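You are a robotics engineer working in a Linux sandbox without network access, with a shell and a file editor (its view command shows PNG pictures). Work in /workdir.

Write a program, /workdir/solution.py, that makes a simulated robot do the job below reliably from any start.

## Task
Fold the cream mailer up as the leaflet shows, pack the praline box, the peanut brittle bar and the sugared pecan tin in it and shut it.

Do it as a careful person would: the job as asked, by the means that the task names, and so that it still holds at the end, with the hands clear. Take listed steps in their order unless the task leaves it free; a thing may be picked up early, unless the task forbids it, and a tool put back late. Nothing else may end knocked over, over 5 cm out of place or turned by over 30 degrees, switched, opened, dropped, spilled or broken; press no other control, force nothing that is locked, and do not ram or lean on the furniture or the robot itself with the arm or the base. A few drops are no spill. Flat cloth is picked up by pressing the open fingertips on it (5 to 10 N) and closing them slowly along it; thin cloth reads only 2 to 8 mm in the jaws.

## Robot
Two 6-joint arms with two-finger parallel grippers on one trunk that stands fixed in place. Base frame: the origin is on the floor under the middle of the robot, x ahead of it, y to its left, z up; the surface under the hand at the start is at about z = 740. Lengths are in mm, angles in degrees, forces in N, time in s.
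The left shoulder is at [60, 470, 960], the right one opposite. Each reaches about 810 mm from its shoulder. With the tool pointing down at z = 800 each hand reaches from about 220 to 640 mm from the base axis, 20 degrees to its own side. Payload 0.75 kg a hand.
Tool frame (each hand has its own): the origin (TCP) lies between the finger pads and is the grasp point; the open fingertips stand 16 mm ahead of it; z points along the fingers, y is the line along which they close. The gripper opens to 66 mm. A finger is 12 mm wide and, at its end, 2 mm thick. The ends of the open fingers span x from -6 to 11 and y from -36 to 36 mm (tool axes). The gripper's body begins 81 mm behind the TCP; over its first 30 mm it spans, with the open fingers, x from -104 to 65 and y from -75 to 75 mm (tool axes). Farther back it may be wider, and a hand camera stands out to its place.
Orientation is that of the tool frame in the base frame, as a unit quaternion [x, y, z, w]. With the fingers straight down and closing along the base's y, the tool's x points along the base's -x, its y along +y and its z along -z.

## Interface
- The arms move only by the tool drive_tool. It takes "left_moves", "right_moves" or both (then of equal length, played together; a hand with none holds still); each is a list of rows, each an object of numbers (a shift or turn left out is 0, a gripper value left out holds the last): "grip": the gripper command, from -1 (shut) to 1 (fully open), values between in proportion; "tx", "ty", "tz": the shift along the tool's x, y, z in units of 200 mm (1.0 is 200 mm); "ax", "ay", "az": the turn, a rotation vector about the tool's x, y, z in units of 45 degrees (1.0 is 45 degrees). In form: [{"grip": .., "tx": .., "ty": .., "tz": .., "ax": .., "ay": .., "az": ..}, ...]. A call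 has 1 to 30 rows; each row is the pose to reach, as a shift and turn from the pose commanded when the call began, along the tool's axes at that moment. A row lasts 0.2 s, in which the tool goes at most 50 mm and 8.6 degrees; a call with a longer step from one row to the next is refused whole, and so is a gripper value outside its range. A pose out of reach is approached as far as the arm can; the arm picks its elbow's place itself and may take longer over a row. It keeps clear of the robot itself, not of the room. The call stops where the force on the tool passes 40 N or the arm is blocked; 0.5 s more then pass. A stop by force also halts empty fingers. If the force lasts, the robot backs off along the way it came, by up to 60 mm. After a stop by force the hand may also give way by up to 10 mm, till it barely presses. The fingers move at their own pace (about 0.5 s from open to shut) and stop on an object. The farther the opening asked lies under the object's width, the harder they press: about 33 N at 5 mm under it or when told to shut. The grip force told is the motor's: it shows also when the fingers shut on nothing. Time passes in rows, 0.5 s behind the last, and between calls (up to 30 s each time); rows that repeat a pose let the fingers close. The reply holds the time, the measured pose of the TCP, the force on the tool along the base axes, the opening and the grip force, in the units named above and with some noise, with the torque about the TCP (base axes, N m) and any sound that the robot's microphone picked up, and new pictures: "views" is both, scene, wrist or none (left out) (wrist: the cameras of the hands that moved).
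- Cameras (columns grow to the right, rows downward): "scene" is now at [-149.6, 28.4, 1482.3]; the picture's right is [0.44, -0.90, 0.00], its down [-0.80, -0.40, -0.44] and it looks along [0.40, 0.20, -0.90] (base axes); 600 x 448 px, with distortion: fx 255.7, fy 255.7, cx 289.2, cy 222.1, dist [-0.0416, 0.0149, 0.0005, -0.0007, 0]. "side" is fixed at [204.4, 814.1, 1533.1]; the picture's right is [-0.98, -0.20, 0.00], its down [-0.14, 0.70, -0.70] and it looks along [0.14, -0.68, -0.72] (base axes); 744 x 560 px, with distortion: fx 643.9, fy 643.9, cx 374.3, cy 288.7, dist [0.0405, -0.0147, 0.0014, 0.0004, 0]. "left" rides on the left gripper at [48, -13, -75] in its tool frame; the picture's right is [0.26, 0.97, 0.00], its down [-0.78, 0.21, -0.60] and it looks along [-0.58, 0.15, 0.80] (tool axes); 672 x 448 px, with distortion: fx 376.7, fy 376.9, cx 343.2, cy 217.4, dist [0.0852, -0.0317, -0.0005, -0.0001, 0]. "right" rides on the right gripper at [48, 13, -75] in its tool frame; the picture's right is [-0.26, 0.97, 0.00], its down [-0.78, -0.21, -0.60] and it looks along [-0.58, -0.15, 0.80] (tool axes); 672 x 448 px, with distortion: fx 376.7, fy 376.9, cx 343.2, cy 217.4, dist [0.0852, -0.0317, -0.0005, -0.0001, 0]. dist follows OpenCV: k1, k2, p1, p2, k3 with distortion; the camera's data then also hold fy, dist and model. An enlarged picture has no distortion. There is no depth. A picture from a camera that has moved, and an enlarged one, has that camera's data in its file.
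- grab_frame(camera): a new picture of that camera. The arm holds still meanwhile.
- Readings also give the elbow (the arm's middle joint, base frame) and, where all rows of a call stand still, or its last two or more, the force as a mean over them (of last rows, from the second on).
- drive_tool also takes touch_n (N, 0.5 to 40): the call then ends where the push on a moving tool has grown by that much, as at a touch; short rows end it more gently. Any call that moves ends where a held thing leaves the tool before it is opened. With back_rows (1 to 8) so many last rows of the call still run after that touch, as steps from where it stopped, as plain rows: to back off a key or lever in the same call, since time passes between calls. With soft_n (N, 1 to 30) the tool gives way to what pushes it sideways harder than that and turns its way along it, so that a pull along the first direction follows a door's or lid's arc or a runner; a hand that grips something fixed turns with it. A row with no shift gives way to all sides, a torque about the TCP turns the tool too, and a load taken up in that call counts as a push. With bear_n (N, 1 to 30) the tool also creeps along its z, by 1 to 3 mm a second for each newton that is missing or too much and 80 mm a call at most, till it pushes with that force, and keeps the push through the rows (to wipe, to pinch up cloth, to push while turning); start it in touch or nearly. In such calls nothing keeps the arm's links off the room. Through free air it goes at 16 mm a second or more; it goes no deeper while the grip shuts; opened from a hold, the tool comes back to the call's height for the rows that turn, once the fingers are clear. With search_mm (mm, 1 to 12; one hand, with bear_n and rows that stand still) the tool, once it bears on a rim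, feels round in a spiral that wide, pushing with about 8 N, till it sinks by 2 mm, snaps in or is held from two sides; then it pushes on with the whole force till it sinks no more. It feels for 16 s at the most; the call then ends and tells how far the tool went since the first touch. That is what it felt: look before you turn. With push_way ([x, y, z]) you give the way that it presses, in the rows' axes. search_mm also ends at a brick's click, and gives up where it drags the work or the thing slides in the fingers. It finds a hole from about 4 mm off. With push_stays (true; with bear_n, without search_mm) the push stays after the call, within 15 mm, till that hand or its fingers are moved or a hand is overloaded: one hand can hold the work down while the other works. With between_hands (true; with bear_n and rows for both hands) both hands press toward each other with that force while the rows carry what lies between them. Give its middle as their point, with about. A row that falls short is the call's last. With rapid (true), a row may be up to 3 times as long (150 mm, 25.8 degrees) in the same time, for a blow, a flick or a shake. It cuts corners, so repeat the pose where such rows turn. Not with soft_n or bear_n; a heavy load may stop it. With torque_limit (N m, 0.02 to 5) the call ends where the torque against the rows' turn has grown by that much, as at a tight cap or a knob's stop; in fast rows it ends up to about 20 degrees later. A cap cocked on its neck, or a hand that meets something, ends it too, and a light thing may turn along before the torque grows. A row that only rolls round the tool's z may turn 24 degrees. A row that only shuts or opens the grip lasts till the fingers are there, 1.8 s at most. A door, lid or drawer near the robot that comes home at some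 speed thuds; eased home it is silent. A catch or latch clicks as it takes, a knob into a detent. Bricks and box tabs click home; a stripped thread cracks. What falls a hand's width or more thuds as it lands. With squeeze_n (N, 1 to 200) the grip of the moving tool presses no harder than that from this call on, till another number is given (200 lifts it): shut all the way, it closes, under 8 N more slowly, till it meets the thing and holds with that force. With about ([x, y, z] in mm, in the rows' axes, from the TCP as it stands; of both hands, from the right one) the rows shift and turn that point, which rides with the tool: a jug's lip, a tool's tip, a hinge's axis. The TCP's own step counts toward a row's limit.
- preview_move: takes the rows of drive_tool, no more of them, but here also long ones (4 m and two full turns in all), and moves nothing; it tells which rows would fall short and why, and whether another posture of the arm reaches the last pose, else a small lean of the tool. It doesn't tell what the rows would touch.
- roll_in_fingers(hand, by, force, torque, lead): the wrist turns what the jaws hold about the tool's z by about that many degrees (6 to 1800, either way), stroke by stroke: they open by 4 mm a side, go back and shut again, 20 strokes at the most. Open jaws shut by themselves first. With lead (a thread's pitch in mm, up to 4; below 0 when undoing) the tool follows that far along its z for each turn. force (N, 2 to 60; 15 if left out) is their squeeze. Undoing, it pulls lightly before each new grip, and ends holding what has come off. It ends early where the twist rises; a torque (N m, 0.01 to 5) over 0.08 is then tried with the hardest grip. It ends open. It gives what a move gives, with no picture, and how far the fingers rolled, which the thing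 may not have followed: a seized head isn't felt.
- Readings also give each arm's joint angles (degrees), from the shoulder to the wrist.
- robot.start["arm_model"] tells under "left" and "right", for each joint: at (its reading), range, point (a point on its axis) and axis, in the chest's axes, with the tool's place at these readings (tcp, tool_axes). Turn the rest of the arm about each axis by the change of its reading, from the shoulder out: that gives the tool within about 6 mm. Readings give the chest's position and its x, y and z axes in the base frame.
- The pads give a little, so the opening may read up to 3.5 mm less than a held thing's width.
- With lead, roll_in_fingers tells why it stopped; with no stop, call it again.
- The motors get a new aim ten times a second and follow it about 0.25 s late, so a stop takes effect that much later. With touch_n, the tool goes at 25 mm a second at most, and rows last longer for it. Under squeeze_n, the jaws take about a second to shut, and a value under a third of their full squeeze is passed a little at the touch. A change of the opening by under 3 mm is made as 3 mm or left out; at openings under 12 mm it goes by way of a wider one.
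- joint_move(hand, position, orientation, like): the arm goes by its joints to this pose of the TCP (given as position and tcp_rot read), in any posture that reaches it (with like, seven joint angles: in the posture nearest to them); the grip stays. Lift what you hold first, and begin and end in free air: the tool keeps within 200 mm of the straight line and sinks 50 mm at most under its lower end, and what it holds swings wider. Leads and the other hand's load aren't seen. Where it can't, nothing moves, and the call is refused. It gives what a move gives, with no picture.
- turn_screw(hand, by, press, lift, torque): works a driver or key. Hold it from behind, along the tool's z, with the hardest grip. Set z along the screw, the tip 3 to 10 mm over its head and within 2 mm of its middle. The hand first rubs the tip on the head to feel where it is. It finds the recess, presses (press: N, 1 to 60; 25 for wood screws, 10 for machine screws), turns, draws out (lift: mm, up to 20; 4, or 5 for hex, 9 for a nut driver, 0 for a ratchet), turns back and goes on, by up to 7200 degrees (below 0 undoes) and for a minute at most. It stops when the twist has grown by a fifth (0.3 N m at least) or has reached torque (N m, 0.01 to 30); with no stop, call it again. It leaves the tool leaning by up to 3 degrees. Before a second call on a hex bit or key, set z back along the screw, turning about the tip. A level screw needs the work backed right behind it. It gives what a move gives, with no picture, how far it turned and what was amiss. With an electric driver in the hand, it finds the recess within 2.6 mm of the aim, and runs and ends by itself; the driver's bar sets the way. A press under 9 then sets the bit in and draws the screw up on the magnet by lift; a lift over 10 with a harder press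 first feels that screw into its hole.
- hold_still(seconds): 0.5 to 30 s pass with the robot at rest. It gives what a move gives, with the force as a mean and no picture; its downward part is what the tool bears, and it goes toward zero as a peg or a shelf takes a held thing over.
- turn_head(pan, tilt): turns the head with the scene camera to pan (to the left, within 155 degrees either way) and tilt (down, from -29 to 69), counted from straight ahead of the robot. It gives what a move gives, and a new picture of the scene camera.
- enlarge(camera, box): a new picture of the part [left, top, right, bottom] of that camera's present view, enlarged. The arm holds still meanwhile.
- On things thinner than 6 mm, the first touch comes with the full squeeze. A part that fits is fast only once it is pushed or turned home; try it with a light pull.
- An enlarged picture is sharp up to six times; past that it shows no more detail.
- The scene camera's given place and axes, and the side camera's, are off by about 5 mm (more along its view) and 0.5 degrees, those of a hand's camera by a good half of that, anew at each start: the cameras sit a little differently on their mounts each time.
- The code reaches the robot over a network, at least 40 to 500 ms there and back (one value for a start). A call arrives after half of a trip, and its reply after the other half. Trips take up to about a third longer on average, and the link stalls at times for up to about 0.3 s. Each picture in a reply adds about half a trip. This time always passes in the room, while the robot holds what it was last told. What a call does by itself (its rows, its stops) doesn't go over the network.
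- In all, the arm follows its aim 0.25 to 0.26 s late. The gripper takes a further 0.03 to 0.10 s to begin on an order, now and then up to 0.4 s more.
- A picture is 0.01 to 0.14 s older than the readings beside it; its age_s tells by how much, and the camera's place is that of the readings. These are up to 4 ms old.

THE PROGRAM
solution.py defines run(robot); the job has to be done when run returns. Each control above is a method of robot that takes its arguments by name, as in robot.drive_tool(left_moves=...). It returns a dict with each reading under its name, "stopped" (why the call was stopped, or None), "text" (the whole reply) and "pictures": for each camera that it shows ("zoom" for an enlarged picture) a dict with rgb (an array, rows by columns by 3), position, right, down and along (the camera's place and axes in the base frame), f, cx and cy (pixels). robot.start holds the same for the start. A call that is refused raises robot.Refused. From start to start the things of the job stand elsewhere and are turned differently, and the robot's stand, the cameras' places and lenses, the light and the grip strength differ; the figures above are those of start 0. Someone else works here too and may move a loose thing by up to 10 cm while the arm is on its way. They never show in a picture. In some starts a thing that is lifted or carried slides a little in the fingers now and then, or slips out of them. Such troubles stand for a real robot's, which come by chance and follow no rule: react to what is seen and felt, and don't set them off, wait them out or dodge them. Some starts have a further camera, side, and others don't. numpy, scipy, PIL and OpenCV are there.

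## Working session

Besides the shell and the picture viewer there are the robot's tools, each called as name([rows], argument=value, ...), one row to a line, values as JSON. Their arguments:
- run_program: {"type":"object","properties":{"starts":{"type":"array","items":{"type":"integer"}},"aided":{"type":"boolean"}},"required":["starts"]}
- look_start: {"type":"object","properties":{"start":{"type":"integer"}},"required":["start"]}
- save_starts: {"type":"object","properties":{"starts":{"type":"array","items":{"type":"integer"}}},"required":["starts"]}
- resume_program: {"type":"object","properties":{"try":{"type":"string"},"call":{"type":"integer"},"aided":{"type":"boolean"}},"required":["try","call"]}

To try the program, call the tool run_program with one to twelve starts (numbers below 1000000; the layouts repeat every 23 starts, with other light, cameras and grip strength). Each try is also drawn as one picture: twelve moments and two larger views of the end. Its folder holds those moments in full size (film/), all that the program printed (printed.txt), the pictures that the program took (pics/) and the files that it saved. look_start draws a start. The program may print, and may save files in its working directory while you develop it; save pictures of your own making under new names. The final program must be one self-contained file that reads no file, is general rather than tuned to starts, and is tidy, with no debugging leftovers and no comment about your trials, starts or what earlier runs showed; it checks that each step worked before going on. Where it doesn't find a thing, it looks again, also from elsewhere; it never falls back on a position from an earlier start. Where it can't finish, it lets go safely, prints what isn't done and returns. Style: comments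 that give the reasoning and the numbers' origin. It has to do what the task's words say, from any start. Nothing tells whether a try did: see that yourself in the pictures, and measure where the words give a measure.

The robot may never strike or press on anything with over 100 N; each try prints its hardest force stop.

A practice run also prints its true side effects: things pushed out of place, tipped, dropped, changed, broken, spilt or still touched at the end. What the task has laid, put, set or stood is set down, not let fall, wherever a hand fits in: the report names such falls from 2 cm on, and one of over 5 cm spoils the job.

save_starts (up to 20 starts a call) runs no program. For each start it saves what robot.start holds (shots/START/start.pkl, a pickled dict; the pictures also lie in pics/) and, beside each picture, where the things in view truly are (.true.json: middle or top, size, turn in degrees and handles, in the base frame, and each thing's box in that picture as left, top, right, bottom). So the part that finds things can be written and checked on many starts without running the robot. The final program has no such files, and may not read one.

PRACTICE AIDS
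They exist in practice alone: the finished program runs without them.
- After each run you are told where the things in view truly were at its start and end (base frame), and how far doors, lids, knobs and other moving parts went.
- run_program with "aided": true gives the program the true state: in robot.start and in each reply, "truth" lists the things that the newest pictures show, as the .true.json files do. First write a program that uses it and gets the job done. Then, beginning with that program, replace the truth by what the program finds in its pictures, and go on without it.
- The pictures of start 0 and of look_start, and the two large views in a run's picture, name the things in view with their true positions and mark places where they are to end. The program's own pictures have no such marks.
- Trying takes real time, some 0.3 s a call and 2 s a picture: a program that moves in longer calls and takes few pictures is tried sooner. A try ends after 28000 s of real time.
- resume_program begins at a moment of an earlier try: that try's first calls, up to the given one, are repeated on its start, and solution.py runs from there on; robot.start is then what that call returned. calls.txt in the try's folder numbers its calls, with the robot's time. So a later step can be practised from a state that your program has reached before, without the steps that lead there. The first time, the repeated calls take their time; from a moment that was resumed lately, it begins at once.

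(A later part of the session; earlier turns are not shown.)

View /workdir/tmp/a.png

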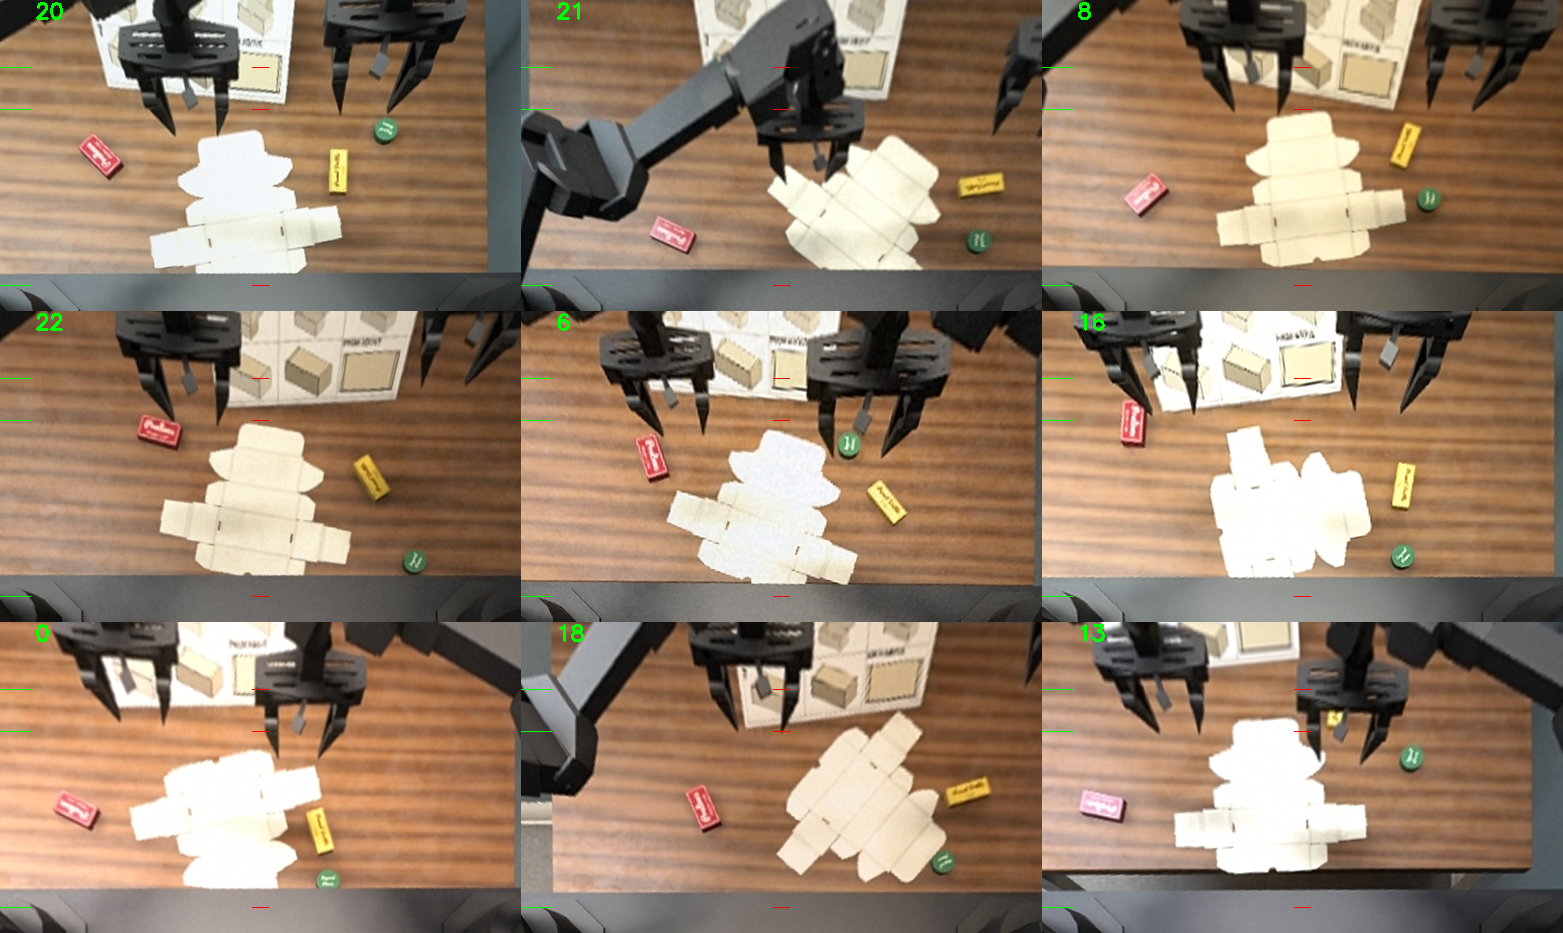

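```bash
cd /workdir; ls; ls src exp; wc -l src/*
```

```text
dry.py
exp
mk.sh
pics
runs
sheet.py
shots
solution.py
src
start0
tmp
exp:
boxtrace.py
e1.py
e10.py
e11.py
e12.py
e13.py
e14.py
e15.py
e16.py
e17.py
e18.py
e19.py
e2.py
e20.py
e21.py
e22.py
e23.py
e24.py
e3.py
e4.py
e5.py
e6.py
e7.py
e8.py
e9.py
flat.py
give.py
o1.py
opt.py
top.py
trace.py

src:
a_motion.py
b_mailer.py
c_skills.py
chk.py
d_shut.py
dev0.py
old_core.py
  288 src/a_motion.py
   79 src/b_mailer.py
  353 src/c_skills.py
   47 src/chk.py
  180 src/d_shut.py
   96 src/dev0.py
   63 src/old_core.py
 1106 total
```

```bash
cd /workdir; cat src/a_motion.py src/b_mailer.py
```

```text
import re

import cv2
import numpy as np
from scipy.ndimage import map_coordinates
from scipy.optimize import least_squares
from scipy.spatial.transform import Rotation

HANDS = ("left", "right")
# +1 for the right arm; also the side of the mailer (its x) that the hand works on.
SIDE = {"left": -1, "right": 1}
OTHER = {"left": "right", "right": "left"}
X, Y, Z = np.eye(3)


class Trouble(Exception):
    """A step did not work out."""


# ------------------------------------------------------------------ geometry

def unit(v):
    v = np.asarray(v, float)
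    return v / np.linalg.norm(v)


def sin(a):
    return np.sin(np.radians(a))


def cos(a):
    return np.cos(np.radians(a))


def wrap(a, period=360):
    return (a + period / 2) % period - period / 2


def rot(v):
    return cv2.Rodrigues(np.radians(np.asarray(v, float)))[0]


def rotvec(R):
    return Rotation.from_matrix(R).as_rotvec(degrees=True)


def rot_z(a):
    c, s = cos(a), sin(a)
    return np.array([[c, -s, 0], [s, c, 0], [0, 0, 1]])


def rot_y(a):
    c, s = cos(a), sin(a)
    return np.array([[c, 0, s], [0, 1, 0], [-s, 0, c]])


def axes(z, y, camera=None):
    """The tool's axes with the fingers along z, closing as nearly along y as they can.

    Of the two ways to do so, that with the hand camera toward `camera` is taken.
    """
    z = unit(z)
    y = unit(y - z * np.dot(y, z))
    if camera is not None and np.cross(y, z) @ camera < 0:
        y = -y
    return np.c_[np.cross(y, z), y, z]


# ------------------------------------------------------------------ the arms

TIP = np.array([2.5, 0.0, 15.0])        # middle of the fingertips' ends, from the TCP
UPPER_ARM = np.array([59.55, 0.0, 300.0])   # links as arm_model gives them
FOREARM = 300.0
HAND = TIP + [0, 0, 199.74]
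JOINT_LOW = np.array([-170, -100, 22, -170, 8, -172])
JOINT_HIGH = np.array([170, 69.3, 172, 170, 123, 172])
# Degrees by which each joint gives way to 1 N m of push and of the arm's own weight,
# from readings against commands.
GIVE = np.array([0.38, 0.22, 0.25, 0.9, 0.45, 2.3])
SAG = np.array([0.25, 0.15, 0.165, 0.9, 0.55, 0.5])


def shoulder(hand):
    return np.array([60.0, -470.0 * SIDE[hand], 960.0])


def chain(hand, q):
    """Fingertip point, tool axes, and a point on and the direction of each joint's axis."""
    m = SIDE[hand]
    waist = rot_z(m * q[0])
    fore = waist @ rot_y(q[1] + q[2])
    rolled = fore @ rot_z(m * q[3])
    R = rolled @ rot_y(q[4]) @ rot_z(m * q[5])
    root = shoulder(hand)
    elbow = root + waist @ rot_y(q[1]) @ UPPER_ARM
    wrist = elbow + FOREARM * fore[:, 2]
    points = np.array([root, root, elbow, wrist, wrist, wrist])
    ways = np.array([m * Z, waist[:, 1], waist[:, 1], m * fore[:, 2], rolled[:, 1], m * R[:, 2]])
    return wrist + R @ HAND, R, points, ways


def forward(hand, q):
    return chain(hand, q)[:2]


def inverse(hand, p, R):
    """Joint angles for a fingertip pose, elbow up and wrist bent forward."""
    m = SIDE[hand]
    w = p - R @ HAND - shoulder(hand)
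    upper = np.linalg.norm(UPPER_ARM)
    crank = np.arctan2(UPPER_ARM[0], UPPER_ARM[2])
    bend = np.arccos(np.clip((w @ w - upper ** 2 - FOREARM ** 2) / (2 * upper * FOREARM), -1, 1))
    lean = (np.arctan2(np.hypot(w[0], w[1]), w[2])
            - np.arctan2(FOREARM * np.sin(bend), upper + FOREARM * np.cos(bend)))
    yaw = np.arctan2(w[1], w[0])
    W = (rot_z(np.degrees(yaw)) @ rot_y(np.degrees(lean + bend))).T @ R
    return np.degrees([m * yaw, lean - crank, bend + crank, m * np.arctan2(W[1, 2], W[0, 2]),
                       np.arccos(np.clip(W[2, 2], -1, 1)), m * np.arctan2(W[2, 1], -W[2, 0])])


def joint_room(q):
    """Degrees left to the nearest joint limit (a stretched elbow is one); below 0 out of reach."""
    return min((q - JOINT_LOW).min(), (JOINT_HIGH - q).min())


def joint_loads(hand, q, push):
    """Torques (N m) of the arm's weight, and those needed to push with the fingertips."""
    p, R, points, ways = chain(hand, q)
    root, elbow, wrist = points[1:4]
    weight = np.zeros(6)
    # Masses (kg) and their places are fitted to the sag that the readings show.
    for joints, mass, at in ((2, 0.8, root + 0.62 * (elbow - root)),
                             (3, 0.9, elbow + 0.63 * (wrist - elbow)),
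                             (6, 0.75, wrist + R @ [-15, 0, 70])):
        weight[:joints] += (np.cross(at - points, -9.81e-3 * mass * Z) * ways).sum(1)[:joints]
    return weight, (np.cross(p - points, push) * ways).sum(1) / 1000


class Way:
    """A point on a hand's way. What is left out stays as it was, but for push (N), which ends."""

    def __init__(self, p=None, R=None, width=None, push=(0, 0, 0), step=None, loose=False):
        self.loose = loose
        self.p = None if p is None else np.array(p, float)
        self.R, self.width, self.step = R, width, step
        self.push = np.array(push, float)


class Arm:
    """Turns true fingertip poses into the commands that bring the soft arm there."""

    def __init__(self, hand, reading):
        self.hand = hand
        self.zero = np.zeros(6)             # true joint angles minus those read
        self.shift = np.zeros(3)            # what is then still missing to the true fingertips
        self.width = reading[hand + "_width"]
        self.restart(*self.read(reading))

    def read(self, reading):
        R = Rotation.from_quat(reading[self.hand + "_tcp_rot"]).as_matrix()
        return reading[self.hand + "_position"] + R @ TIP, R

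    def true(self, reading):
        return self.pose(inverse(self.hand, *self.read(reading)))

    def pose(self, q):
        p, R = forward(self.hand, q + self.zero)
        return p + self.shift, R

    def joints(self, p, R, like=None, loose=False):
        """With `like`, the last joint stays on that posture's side of its stop, and short of it."""
        q = inverse(self.hand, p - self.shift, R) - self.zero
        roll = wrap(q[5]) if like is None else like[5] + wrap(q[5] - like[5])
        q[5] = np.clip(roll, JOINT_LOW[5] + 0.5, JOINT_HIGH[5] - 0.5)
        if abs(q[5] - roll) > 12 and not loose:
            q[5] = roll
        return q

    def restart(self, p, R):
        self.sent = (p, R)
        self.q = inverse(self.hand, p, R)
        self.lead = np.zeros(6)
        self.push = np.zeros(3)

    @property
    def aim(self):
        return self.pose(self.q)

    def command(self, q, lead, push):
        """The pose to ask for: ahead by the sag, by the friction and by what the push needs."""
        weight, pushing = joint_loads(self.hand, q, push)
        friction = np.array([0.27, 0.25, 0.3, 0.1, 0.06, 0.3]) + [0, 0.06, 0.07, 0, 0, 0] * abs(weight)
        return forward(self.hand, q + GIVE * pushing - SAG * weight + friction * lead)

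    def plan(self, ways, step):
        """One state for each row: joints, friction lead, push, opening and the pose to ask for."""
        (p, R), q, lead, push, width = self.aim, self.q, self.lead, self.push, self.width
        rows = []
        for way in ways:
            shift = np.zeros(3) if way.p is None else way.p - p
            turn = np.zeros(3) if way.R is None else rotvec(R.T @ way.R)
            width = width if way.width is None else way.width
            n = int(max(np.linalg.norm(shift) / (way.step or step), np.linalg.norm(turn) / 5.5,
                        np.linalg.norm(way.push - push) / 6) - 1e-3) + 1
            times = np.arange(1, n + 1.0)
            if np.linalg.norm(shift) > 13 * n:
                # From speed the soft joints overshoot by millimetres and stick there: ease off.
                times = np.r_[times[:-1], n - 0.4, n - 0.12, n]
            for t in times / n:
                new = self.joints(p + t * shift, R @ rot(t * turn), q, way.loose)
                if joint_room(new) < min(0, joint_room(q)) or abs(new - q).max() > 45:
                    raise Trouble(f"the {self.hand} arm does not reach {np.round(p + t * shift)}, joints {np.round(new)}")
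                now = push + t * (way.push - push)
                # A joint that turns back by 0.2 degrees is led through its friction band;
                # at rest against something the friction fades.
                resting = way.p is None and way.R is None and now.any()
                lead, q = np.clip(lead + (new - q) / 0.1, -1, 1) * (not resting), new
                last, new = rows[-1][4] if rows else self.sent, self.command(q, lead, now)
                swing = rotvec(last[1].T @ new[1])
                parts = int(max(np.linalg.norm(new[0] - last[0]) / 45, np.linalg.norm(swing) / 8)) + 1
                for u in np.arange(1, parts + 1) / parts:      # keeps within a row's limits
                    rows.append((q, lead, now, width, (last[0] + u * (new[0] - last[0]), last[1] @ rot(u * swing))))
            p, R, push = p + shift, R @ rot(turn), way.push
        return rows

    def as_row(self, state):
        (p0, R0), (p, R) = self.sent, state[4]
        shift = R0.T @ (p - R @ TIP - p0 + R0 @ TIP) / 200
        values = [*shift, *rotvec(R0.T @ R) / 45, np.clip(state[3] / 33 - 1, -1, 1)]
        return dict(zip(("tx", "ty", "tz", "ax", "ay", "az", "grip"), map(float, values)))


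class Rig:
    """Both arms and the newest reading."""

    def __init__(self, robot):
        self.robot = robot
        self.reading = robot.start
        self.arm = {hand: Arm(hand, robot.start) for hand in HANDS}

    def call(self, name, **arguments):
        # A reply that is only a picture has no readings; the last ones then stand.
        self.reading = {**self.reading, **getattr(self.robot, name)(**arguments)}
        return self.reading

    def where(self, hand):
        return self.arm[hand].true(self.reading)

    def jump(self, hand, p, R, like=None):
        """By the joints, through free air. It also makes the commanded pose known again."""
        arm = self.arm[hand]
        q = arm.joints(np.asarray(p, float), R, like, True)
        lead = np.clip((q - inverse(hand, *arm.read(self.reading))) / 0.5, -1, 1)
        p, R = arm.command(q, lead, np.zeros(3))
        self.call("joint_move", hand=hand, position=(p - R @ TIP).tolist(),
                  orientation=Rotation.from_matrix(R).as_quat().tolist(),
                  like=np.insert(q, 2, 0).tolist())
        arm.q, arm.lead, arm.push, arm.sent = q, lead, np.zeros(3), (p, R)

    def move(self, hand, *ways, **options):
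        return self.move_both({hand: ways}, **options)

    def move_both(self, ways, step=24, **options):
        plans = {hand: self.arm[hand].plan(way, step) for hand, way in ways.items()}
        count = max(map(len, plans.values()))
        first = 0
        while first < count:
            rows = {}
            for hand, plan in plans.items():
                arm = self.arm[hand]
                part = [plan[min(i, len(plan) - 1)] for i in range(first, min(count, first + 30))]
                rows[hand + "_moves"] = [arm.as_row(state) for state in part]
                arm.q, arm.lead, arm.push, arm.width, arm.sent = part[-1]
            verdict = self.robot.preview_move(**rows)["text"]
            if "fall short" in verdict:
                raise Trouble(verdict)
            stop = self.call("drive_tool", **rows, **options)["stopped"]
            if not stop:
                first += 30
                continue
            for hand in plans:
                self.arm[hand].restart(*self.arm[hand].read(self.reading))
            # Card that yields between the fingers is reported as lost; the way then goes on.
            if "left the tool" not in stop:
                raise Trouble("the arm was stopped: " + stop)
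            print('   slip', stop[:40])
            first += max(int(re.search(r"row (\d+)", stop)[1]) - 1, 0)
        return self.reading


# ------------------------------------------------------------------ the mailer
# Its frame: the middle of the floor panel's underside; x along the long side, y toward the
# lid, z up. All outlines are measured from pictures of the flat blank.

CARD = 3.0


def mirrored(half):
    return half + [(-x, y) for x, y in half[::-1]]


def make_panels():
    """name: (parent, a point of the crease, its axis, outline when flat). Parents come first."""
    panels = {
        "floor": (None, (0, 0), X, mirrored([(93.3, -44), (93.3, 44)])),
        "front": ("floor", (0, -44), -X, mirrored(
            [(0, -95.6), (5.3, -97), (9.3, -101), (10.7, -106.3), (89.8, -106.3), (89.8, -44)])),
        "back": ("floor", (0, 44), X, mirrored([(89.8, 44), (89.8, 107.3)])),
        "lid": ("back", (0, 107.3), X, mirrored([(82.1, 107.3), (82.1, 191.8)])),
        "tuck": ("lid", (0, 191.8), X, mirrored(
            [(77, 191.8), (77, 226), (75.4, 234.6), (70.5, 242), (63, 246.8), (54.5, 248.4)])),
    }
    ear = [(89.8, 47), (124.5, 47), (128.3, 50.7), (128.3, 88.5), (104, 103.5), (89.8, 104.7)]
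    sides = {
        "outer": ("floor", 93.3, [(93.3, -44), (97, -45.4), (156, -45.4), (156, 45.4), (97, 45.4), (93.3, 44)]),
        "top": ("outer", 156.4, [(156.4, -41), (163.1, -41), (163.1, 41), (156.4, 41)]),
        "inner": ("top", 163.1, [(163.1, -41), (222, -38), (222, 38), (163.1, 41)]),
        "front ear": ("front", 89.8, [(x, -y) for x, y in ear]),
        "back ear": ("back", 89.8, ear),
        "wing": ("lid", 82.1, [(82.1, 109.8), (91, 111), (100, 114.2), (109, 119.5), (118, 126.8),
                               (126.5, 135.6), (135, 146), (135, 166.3), (82.1, 184.8)]),
    }
    for hand, side in SIDE.items():
        for name, (parent, x, outline) in sides.items():
            parent = f"{hand} {parent}" if parent in sides else parent
            panels[f"{hand} {name}"] = (parent, (side * x, 0), -side * Y, [(side * u, v) for u, v in outline])
    return {name: (parent, np.array([*point, CARD / 2]), axis, np.array(outline, float))
            for name, (parent, point, axis, outline) in panels.items()}


PANELS = make_panels()
CREASES = list(PANELS)[1:]


class Mailer:
    """Where the mailer stands and how far each crease is folded (0 flat, 90 square)."""

    def __init__(self, origin, R, angles=None):
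        self.origin, self.R = np.array(origin, float), R
        self.angles = {**dict.fromkeys(CREASES, 0.0), **(angles or {})}

    def folded(self, angles):
        return Mailer(self.origin, self.R, {**self.angles, **angles})

    def at(self, *p):
        return self.origin + self.R @ np.array(p, float)

    def local(self, p):
        return (p - self.origin) @ self.R

    @property
    def yaw(self):
        return np.degrees(np.arctan2(self.R[1, 0], self.R[0, 0]))

    def frames(self):
        """For each panel (R, t): a point p of the flat blank now lies at R p + t."""
        frames = {"floor": (self.R, self.origin)}
        for name in CREASES:
            parent, point, axis, _ = PANELS[name]
            R, t = frames[parent]
            turned = R @ rot(axis * self.angles[name])
            frames[name] = (turned, t + R @ point - turned @ point)
        return frames

    def on(self, name, *p):
        R, t = self.frames()[name]
        return R @ np.array(p, float) + t
```

```bash
cd /workdir; cat src/c_skills.py
```

```text
def leaning(side, out, back):
    """Direction of fingers whose wrist leans to the hand's own side and toward the lid."""
    return unit([-side * np.tan(np.radians(out)), -np.tan(np.radians(back)), -1])


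class Job(DevRig):

    def way(self, p, R=None, width=None, push=(0, 0, 0), step=None):
        """A Way given in the mailer's frame."""
        M = self.box.R
        return Way(self.box.at(*p), None if R is None else M @ R, width, M @ np.array(push, float), step)

    def finger_way(self, p, R, width, other, **more):
        """The same for one finger's tip; the second finger lies toward `other` from it."""
        return self.way(p + R[:, 1] * np.sign(R[:, 1] @ other) * width / 2, R, width, **more)

    def feel_down(self, hand):
        """Sinks till the fingers rest on something; gives their place."""
        arm = self.arm[hand]
        for depth in (12, 4, 4):
            self.move(hand, Way(arm.aim[0] - depth * Z, step=3))
            p = self.where(hand)[0]
            if DRY:
                return p + 4 * Z
            if p[2] - arm.aim[0][2] > 2:
                return p
        raise Trouble(f"the {hand} hand feels nothing under it")

    def press(self, hand, force):
        self.move(hand, Way(self.feel_down(hand), push=-force * Z))

    def hold(self, hand, x, y, R, force=22, width=0, above=120):
        self.move(hand, self.way([x, y, above], R, width), self.way([x, y, CARD + 8]))
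        self.press(hand, force)

    def leave(self, hand, height=110, along=0):
        """Draws the hand back along its fingers, then up and out to its own side."""
        p, R = self.where(hand)
        back = p + 2 * Z - along * R[:, 2]
        x, y, z = self.box.local(back)
        z = max(z, height)
        self.move(hand, Way(p + 2 * Z), Way(back), self.way([x, y, z]), Way(self.box.at(SIDE[hand] * 230, y, z), loose=True))

    def enter(self, hand, way, height=110):
        """Takes up the posture beside the mailer, then comes in over `way` and down to it."""
        x, y, z = self.box.local(way.p)
        z = max(z, height)
        self.jump(hand, self.box.at(SIDE[hand] * 230, y, z + 20), way.R, self.arm[hand].joints(way.p, way.R))
        self.move(hand, Way(self.box.at(x, y, z), way.R, way.width, loose=True), way)

    def lift_off(self, hand, height):
        p = self.where(hand)[0]
        self.move(hand, Way(p + 2 * Z), Way(p + height * Z))

    def drag(self, hand, goal):
        """Slides the flat blank to `goal` under two pressed fingertips."""
        angle = wrap(goal.yaw - self.box.yaw)
        turn = rot_z(angle)
        away = unit((goal.origin + self.box.origin - 2 * shoulder(hand)) * [1, 1, 0])
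        R = rot_z(-angle / 2) @ axes(sin(25) * away - cos(25) * Z, np.cross(Z, away), -away)
        self.hold(hand, 0, 0, self.box.R.T @ R, 6, 66, 30)
        p, R = self.where(hand)
        end = goal.origin + turn @ (p - self.box.origin)
        drag = 3 * (end - p) / max(np.linalg.norm(end - p), 3)
        aim, facing = end, turn @ R
        for _ in range(3):
            self.move(hand, Way(aim, facing, push=drag - 6 * Z, step=8), Way(push=drag - 6 * Z))
            now, held = self.where(hand)
            lag, twist = (end - now) * [1, 1, 0], rotvec(turn @ R @ held.T)[2]
            print('lag', lag, round(twist, 1))
            if DRY or np.linalg.norm(lag) < 2 and abs(twist) < 1:
                break
            aim, facing = aim + lag, rot_z(twist) @ facing
        self.move(hand, Way(*self.where(hand)))
        self.lift_off(hand, 30)
        self.box = goal

    def scoop(self, hand, hinge, inward, length, camera, angle):
        """Lifts a flat panel's edge with one finger, to `angle` about the crease through `hinge`.

        Gives the function for the finger's further way: tip(angle, radius).
        """
        R = axes(sin(15) * inward - cos(15) * Z, inward, camera)

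        def tip(a, r, R=R, width=66, **more):
            return self.finger_way(hinge + r * (sin(a) * Z - cos(a) * inward), R, width, inward, **more)

        start = tip(0, length + 6)
        self.enter(hand, Way(start.p + 8 * Z, start.R, 66), 50)
        z = self.feel_down(hand)[2] - start.p[2]
        print('z', round(z, 1))
        self.arm[hand].shift[2] -= 0 if DRY else z

        def lift(*angles):
            for a in angles:
                chord, across = cos(a) * inward - sin(a) * Z, sin(a) * inward + cos(a) * Z
                yield tip(a, length, step=1.2 + a / 6,
                          push=np.interp(a, (20, 60) if abs(inward[1]) > 0.5 else (8, 25), (6.5, 2 if abs(inward[1]) > 0.5 else 3.5)) * chord + min(a / 15, 1, 22 / a) * 280 / length * across)

        nudge = np.degrees(7 / length)
        for again in (False, True):
            self.move(hand, tip(0, length + 4, push=-2 * Z, step=3), tip(0, length, push=-2 * Z, step=2),
                      Way(push=self.box.R @ (7.5 * inward - 3 * Z)))
            self.near(hand, 'edge')
            if not again:
                self.move(hand, *lift(nudge / 4, nudge / 2, nudge))
                self.look('nudge', False)
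                self.move(hand, tip(nudge / 4, length, push=3 * inward, step=2), tip(nudge / 4, length + 5, step=3))
                self.look('gap', False)
        self.move(hand, *lift(*[a for a in (1, 2, 4, 6, 9, 12, 16, 20, 25, 30, 35, 40, 50, 60, 70, 80) if a <= angle]))
        self.look('lifted', False); show(self, hand, self.box); self.near(hand, 'lifted')
        return tip

    def bend_back(self, hand):
        s, holder = SIDE[hand], OTHER[hand]
        self.enter(holder, self.way([-s * 42, 69, CARD + 8], axes(leaning(-s, 31, 18), rot_z(-s * 12) @ X, -Y), 0), 50)
        self.press(holder, 24)
        self.look('held')
        tip = self.scoop(hand, np.array([s * 15, 44, 0]), Y, 150.3, s * X, 80)
        self.expect(self.box.angles['back'] > 50, 'lift')
        self.call('hold_still', seconds=10)
        self.move(hand, *[tip(a, 150.3, step=14) for a in (70, 60, 50, 44)], tip(40, 170))
        self.leave(holder, 30)
        self.leave(hand, 150)
        self.look('bent')

    def fold_front(self, hand):
        s, holder = SIDE[hand], OTHER[hand]
        tilt = self.box.angles['back']
        R = axes(leaning(-s, 38, 0), Y, -s * X)
        arc = lambda a: [-s * 12, 77 - 74 * cos(a), CARD + 74 * sin(a)]
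        self.enter(holder, self.way(arc(tilt + 12), R, 66), 120)
        self.move(holder, *[self.way(arc(a), step=8) for a in np.linspace(tilt, 6, 5)])
        self.press(holder, 26)
        self.look('floor down')
        tip = self.scoop(hand, np.array([s * 22, -44, 0]), Y, 62.3, s * X, 60)
        self.expect(self.box.angles['front'] > 40, 'lift')
        self.move(hand, *[tip(a, 62.3, step=8) for a in (50, 40, 30)], tip(25, 75))
        self.hop(holder, self.way([-s * 20, 23, CARD + 8], axes(leaning(-s, 28, 9), X, Y), 0), 24)
        self.look('moved')
        self.push_front(hand)

    def slide(self, hand, shift):
        p = self.where(hand)[0]
        self.move(hand, Way(p, push=-8 * Z), Way(p + shift, push=4 * unit(shift) - 8 * Z, step=8), Way(push=-8 * Z))
        self.box = Mailer(self.box.origin + (self.where(hand)[0] - p) * [1, 1, 0], self.box.R, self.box.angles)
        self.move(hand, Way(self.where(hand)[0], push=-16 * Z))

    def hop(self, hand, way, force):
        self.lift_off(hand, 8)
        self.move(hand, way)
        self.press(hand, force)

    def push_front(self, hand):
        s = SIDE[hand]
        hinge, rest = np.array([s * 22, -44, CARD / 2]), self.box.angles['front']

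        def tip(a, off=0, depth=14, force=1, **more):
            lean = np.interp(a, (60, 110), (30, 15))
            R = axes(leaning(s, np.interp(a, (60, 110), (0, 20)), -lean), Y, s * X)
            along, across = sin(a) * Z - cos(a) * Y, sin(a) * Y + cos(a) * Z
            steep = min(a, 90 - lean)
            down = cos(90 - lean - steep) * along + sin(90 - lean - steep) * across
            p = hinge + 62.3 * along - CARD / 2 * across - depth * down - off * Y
            return self.finger_way(p, R, np.interp(a, (90, 120), (66, 40)), Y, step=7,
                                   push=force * min(a - rest, a / 2) / 10 * (across - np.interp(a, (90, 125), (0.7, 0)) * along))

        self.move(hand, tip(rest, 12), tip(rest, 1))
        for part in ((40, 50, 60), (70, 80, 90), (100, 110, 120), (130, 137, 142)):
            self.move(hand, *[tip(a) for a in part if a > rest + 3])
            self.look(part[-1], False); show(self, hand, self.box)
        self.near(hand, 'over', front=141, back=47)
        self.call('hold_still', seconds=10)
        snap(self, self.box.at(0, 0, 40), w=130)
        self.move(hand, *[tip(a, force=(a - 85) / 56) for a in (130, 115, 100, 85)], tip(70, force=0))
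        self.move(hand, Way(self.arm[hand].aim[0] + 60 * Z))
        self.look('released')

    def fold_back(self, hand):
        s, holder = SIDE[hand], OTHER[hand]
        rest = self.box.angles['back']
        flat = Mailer([0, 0, 0], np.eye(3))

        def grip(a, off=0, width=None, force=0, facing=None):
            z = -s * sin(62) * X - cos(62) * Y
            p = flat.folded({'back': a}).on('lid', s * (62 + off), 171, CARD / 2)
            R = rot(max(a, facing or 0) * X) @ axes(z, Z, Y)
            return self.way(p, R, width, force * np.interp(a, (50, 90, 143), (1, 3, 5)) * -Z, step=12)

        self.enter(hand, grip(rest, 88, 66, facing=68))
        self.move(hand, grip(rest, 0, 66, facing=68), grip(44, 0, 50, facing=58), grip(49, 0, 25), Way(width=0), Way(), Way(), Way())
        self.look('pinched', False); show(self, hand, self.box); self.near(hand, 'pinched', ('lid', 'tuck', 'left wing'), back=50)
        self.leave(holder, 50)
        for part in ((60, 70, 80), (90, 100), (110, 120), (130, 137, 143)):
            self.move(hand, *[grip(a, force=1) for a in part])
            self.look(part[-1], False); show(self, hand, self.box); self.near(hand, part[-1], ('lid', 'tuck', 'left wing'), back=part[-1])
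        self.call('hold_still', seconds=10)
        snap(self, self.box.at(0, 0, 40), w=130)
        self.move(hand, *[grip(a, force=(a - 85) / 56) for a in (130, 115, 100, 85)])
        self.move(hand, Way(width=50), Way(), Way(), grip(85, 95))
        self.look('released')

    def hold_wall(self, hand):
        s, rest = SIDE[hand], self.box.angles['front']

        def grip(a, r, width, **more):
            R = rot((90 - a) * X) @ axes(leaning(s, 20, 0), Y, -s * X)
            return self.way(np.array([s * 45, -44, CARD / 2]) + (r - 36) * 0.36 * s * X + r * (sin(a) * Z - cos(a) * Y), R, width, **more)

        self.enter(hand, grip(rest, 75, 36), 90)
        self.move(hand, grip(rest, 36, 36), Way(width=0), Way(), Way(), grip(89, 36, 0, step=3))
        self.move(hand, Way(self.where(hand)[0], push=-14 * Z))
        self.look('wall held', False); show(self, hand, self.box)

    def let_go(self, hand):
        self.move(hand, Way(self.where(hand)[0]), Way(width=30), Way(), Way())
        self.leave(hand, 100, 45)

    def fold_ear(self, hand, wall, first):
        s, name = SIDE[hand], f"{hand} {wall} ear"
        end = 1 if wall == "back" else -1

        def tip(a, force=3, off=0, out=0):
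            swing = np.interp(a, (0, 150), (10, -15))
            z = np.array([-s * sin(51) * cos(swing), -end * sin(51) * sin(swing), -cos(51)])
            R = self.box.R @ axes(z, X, -Y)
            A, t = self.box.folded({name: a, wall: np.interp(a, (0, 90), (self.box.angles[wall], 90))}).frames()[name]
            across = A[:, 2]
            off += 5.5 * abs(across @ R[:, 0]) + 2 * abs(across @ R[:, 1])
            p = A @ [s * (119.8 + out), end * 66, 0] + t - off * across
            inward = np.interp(a, (80, 120), (0, 1)) * (across @ self.box.R[:, 1]) * self.box.R[:, 1]
            return Way(p, R, 0, force * (across - inward), step=7)

        rest = self.box.angles[name]
        away = tip(rest, 0, 10, 45)
        if first:
            self.enter(hand, away, 90)
        else:
            self.move(hand, Way(away.p, away.R))
        self.move(hand, tip(rest, 0, 8))
        self.near(hand, 'ear start')
        for part in ((0, 15, 30), (45, 60, 75, 90), (105, 120, 135, 145)):
            self.move(hand, *[tip(a) for a in part if a >= rest])
            self.look(part[-1], False); show(self, hand, self.box)
        self.near(hand, 'ear end', **{name: 150})
        self.call('hold_still', seconds=5)
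        self.look('held', False)
        self.move(hand, *[tip(a, 0) for a in (130, 110, 90, 70)])
        self.move(hand, self.way([s * 165, 0, 25]))
        self.look('released')

    def raise_side(self, hand):
        s = SIDE[hand]
        tip = self.scoop(hand, np.array([s * 93.3, -22, 0]), -s * X, 128.7, Y, 30)
        self.move(hand, *[tip(a, 128.7, step=12) for a in (20, 12)], tip(10, 142))
        self.look('side bent')

    def side_way(self, hand, a, leading=False, off=0, force=1):
        """A finger behind the side flap's free edge; `a` is the inner wall's angle from flat."""
        s = SIDE[hand]
        lean = np.interp(a, (100, 180), (20, 0))
        R = self.box.R @ axes(leaning(s, lean, np.interp(a, (40, 100), (0, -8))), X, Y)
        A, t = self.box.folded(self.rolled(hand, a)).frames()[hand + " inner"]
        inward = R[:, 1] * np.sign(R[:, 1] @ self.box.R @ (-s * X))
        face = unit(R[:, 2] - 0.42 * leading * inward)
        down = face if face @ A[:, 2] < 0 and a < 120 else -s * A[:, 0]
        p = A @ [s * 222, -18, 0] + t + 15 * down - (off + 2 * leading * (a < 180)) * inward
        width = 66 if a < 195 else self.box.local(p)[0] * -s + 97
        push = force * np.interp(a, (10, 90, 100, 130, 180, 270), (0.5, 1.2, 3, 2, 2.5, 4)) * A[:, 2]
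        push = push - force * s * np.interp(a, (45, 70, 150, 180, 200), (2.5, 0, 0, -1.5, 0)) * A[:, 0]
        return Way(p + (-1 if leading else 1) * width / 2 * inward, R, width, push, step=8)

    def rolled(self, hand, a):
        roll = max(a - 90, 0)
        return {hand + " outer": min(a, 90), hand + " top": np.interp(roll, (0, 90, 120, 180), (0, 80, 100, 90)),
                hand + " inner": np.interp(roll, (0, 90, 120, 180), (0, 10, 20, 90))}

    def side_go(self, hand, *angles, **more):
        self.move(hand, *[self.side_way(hand, a, **more) for a in angles])
        self.call('grab_frame', camera=hand); self.look(angles[-1], False); show(self, hand, self.box); self.near(hand, angles[-1], [('t', hand + ' inner')], **self.rolled(hand, angles[-1]))

    def stand_side(self, hand):
        rest = self.box.angles[hand + " outer"]
        first = self.side_way(hand, rest, off=14, force=0)
        self.move(hand, Way(first.p, first.R), self.side_way(hand, rest, off=1, force=0))
        self.side_go(hand, *[a for a in (rest, 16, 20, 25, 30, 40, 50, 60, 70, 80, 90) if a >= rest])
        self.side_go(hand, 100, 110)
        self.call('hold_still', seconds=5)
        self.move(hand, *[self.side_way(hand, a, force=0) for a in (90, 75, 60, 45)], self.side_way(hand, 40, off=8, force=0))
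        self.move(hand, Way(self.arm[hand].aim[0] + 60 * Z))
        self.look('stood')

    def roll_side(self, hand):
        rest = 50 if DRY else sum(self.box.angles[f"{hand} {name}"] for name in ("outer", "top", "inner"))
        first = self.side_way(hand, rest, True, off=14, force=0)
        self.move(hand, Way(first.p + 45 * Z, first.R), first, self.side_way(hand, rest, True, off=1, force=0))
        for part in ([rest] + [a for a in (45, 52, 60, 70, 80, 90) if a > rest], (100, 110, 120, 135, 150, 165, 180), (190, 200, 210, 220, 230, 240)):
            self.side_go(hand, *part, leading=True)
        self.lock_side(hand)

    def lock_side(self, hand):
        out = SIDE[hand] * self.box.R[:, 0]
        self.side_go(hand, 250, 260, 270, leading=True)
        self.move(hand, Way(self.where(hand)[0], width=0, push=3 * out), *[Way(push=3 * out)] * 3)
        self.look('squeezed', False); show(self, hand, self.box)
        p = self.where(hand)[0]
        for squeeze, force in ((12, 18), (12, 26), (18, 32)):
            self.move(hand, *[Way(p, push=7 * out - force * Z)] * 4, squeeze_n=squeeze)
            self.look(f'down {force}', False); show(self, hand, self.box); print(self.reading[hand + '_grasp_force'])
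        self.move(hand, Way(self.where(hand)[0]))
        self.move(hand, Way(width=40), Way(), Way(), squeeze_n=200)

    def where(self, hand):
        return self.arm[hand].aim if DRY else Rig.where(self, hand)

    def expect(self, ok, what):
        if not ok and not DRY:
            raise Trouble(what)

    def near(self, hand, tag='', skip=(), **angles):
        if DRY:
            a, o = self.arm[hand], self.arm[OTHER[hand]]
            b = self.box.folded({k.replace('_', ' '): v for k, v in angles.items()})
            sk = [('t', 'floor'), ('f', 'floor')]
            print('near', tag, hand[0], near(hand, *a.aim, max(a.width, 3), b, (*o.aim, o.width), skip=sk + list(skip)), 'q', np.round(a.q), '| other', near(OTHER[hand], *o.aim, o.width, b, skip=sk), file=sys.stderr)

    def look(self, tag='', pic=True):
        if DRY:
            self.box = self.box.folded({'bent': {'back': 38}, 'moved': {'front': 27}, 'side bent': {'right outer': 12, 'left outer': 12}}.get(tag, {})) if hasattr(self, 'box') else truth(self)
        if not DRY or not hasattr(self, 'box'):
            b = truth(self, pic, tag)
            self.seen = b
            if not pic and hasattr(self, 'box'):
                self.box = self.box.folded(b.angles)
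            elif b.R[2, 2] > 0.9995:
                self.box = Mailer(np.r_[b.origin[:2], 740], rot_z(b.yaw), b.angles)
            else:       # raised about the back crease: where the floor will come down
                R = rot_z(b.yaw)
                self.box = Mailer(np.r_[(b.at(0, 44, 1.5) - R @ [0, 44, 1.5])[:2], 740], R, b.angles)
        self.extra = {'box': (self.box.origin, self.box.R, self.box.angles)}
        self.keep()


def begin(robot, run=None, call=None):
    g = resume(robot, run, call) if run else setup(robot)
    g.__class__ = Job
    if run:
        g.box = Mailer(*g.extra['box'])
    else:
        g.look(pic=False)
    return g
```

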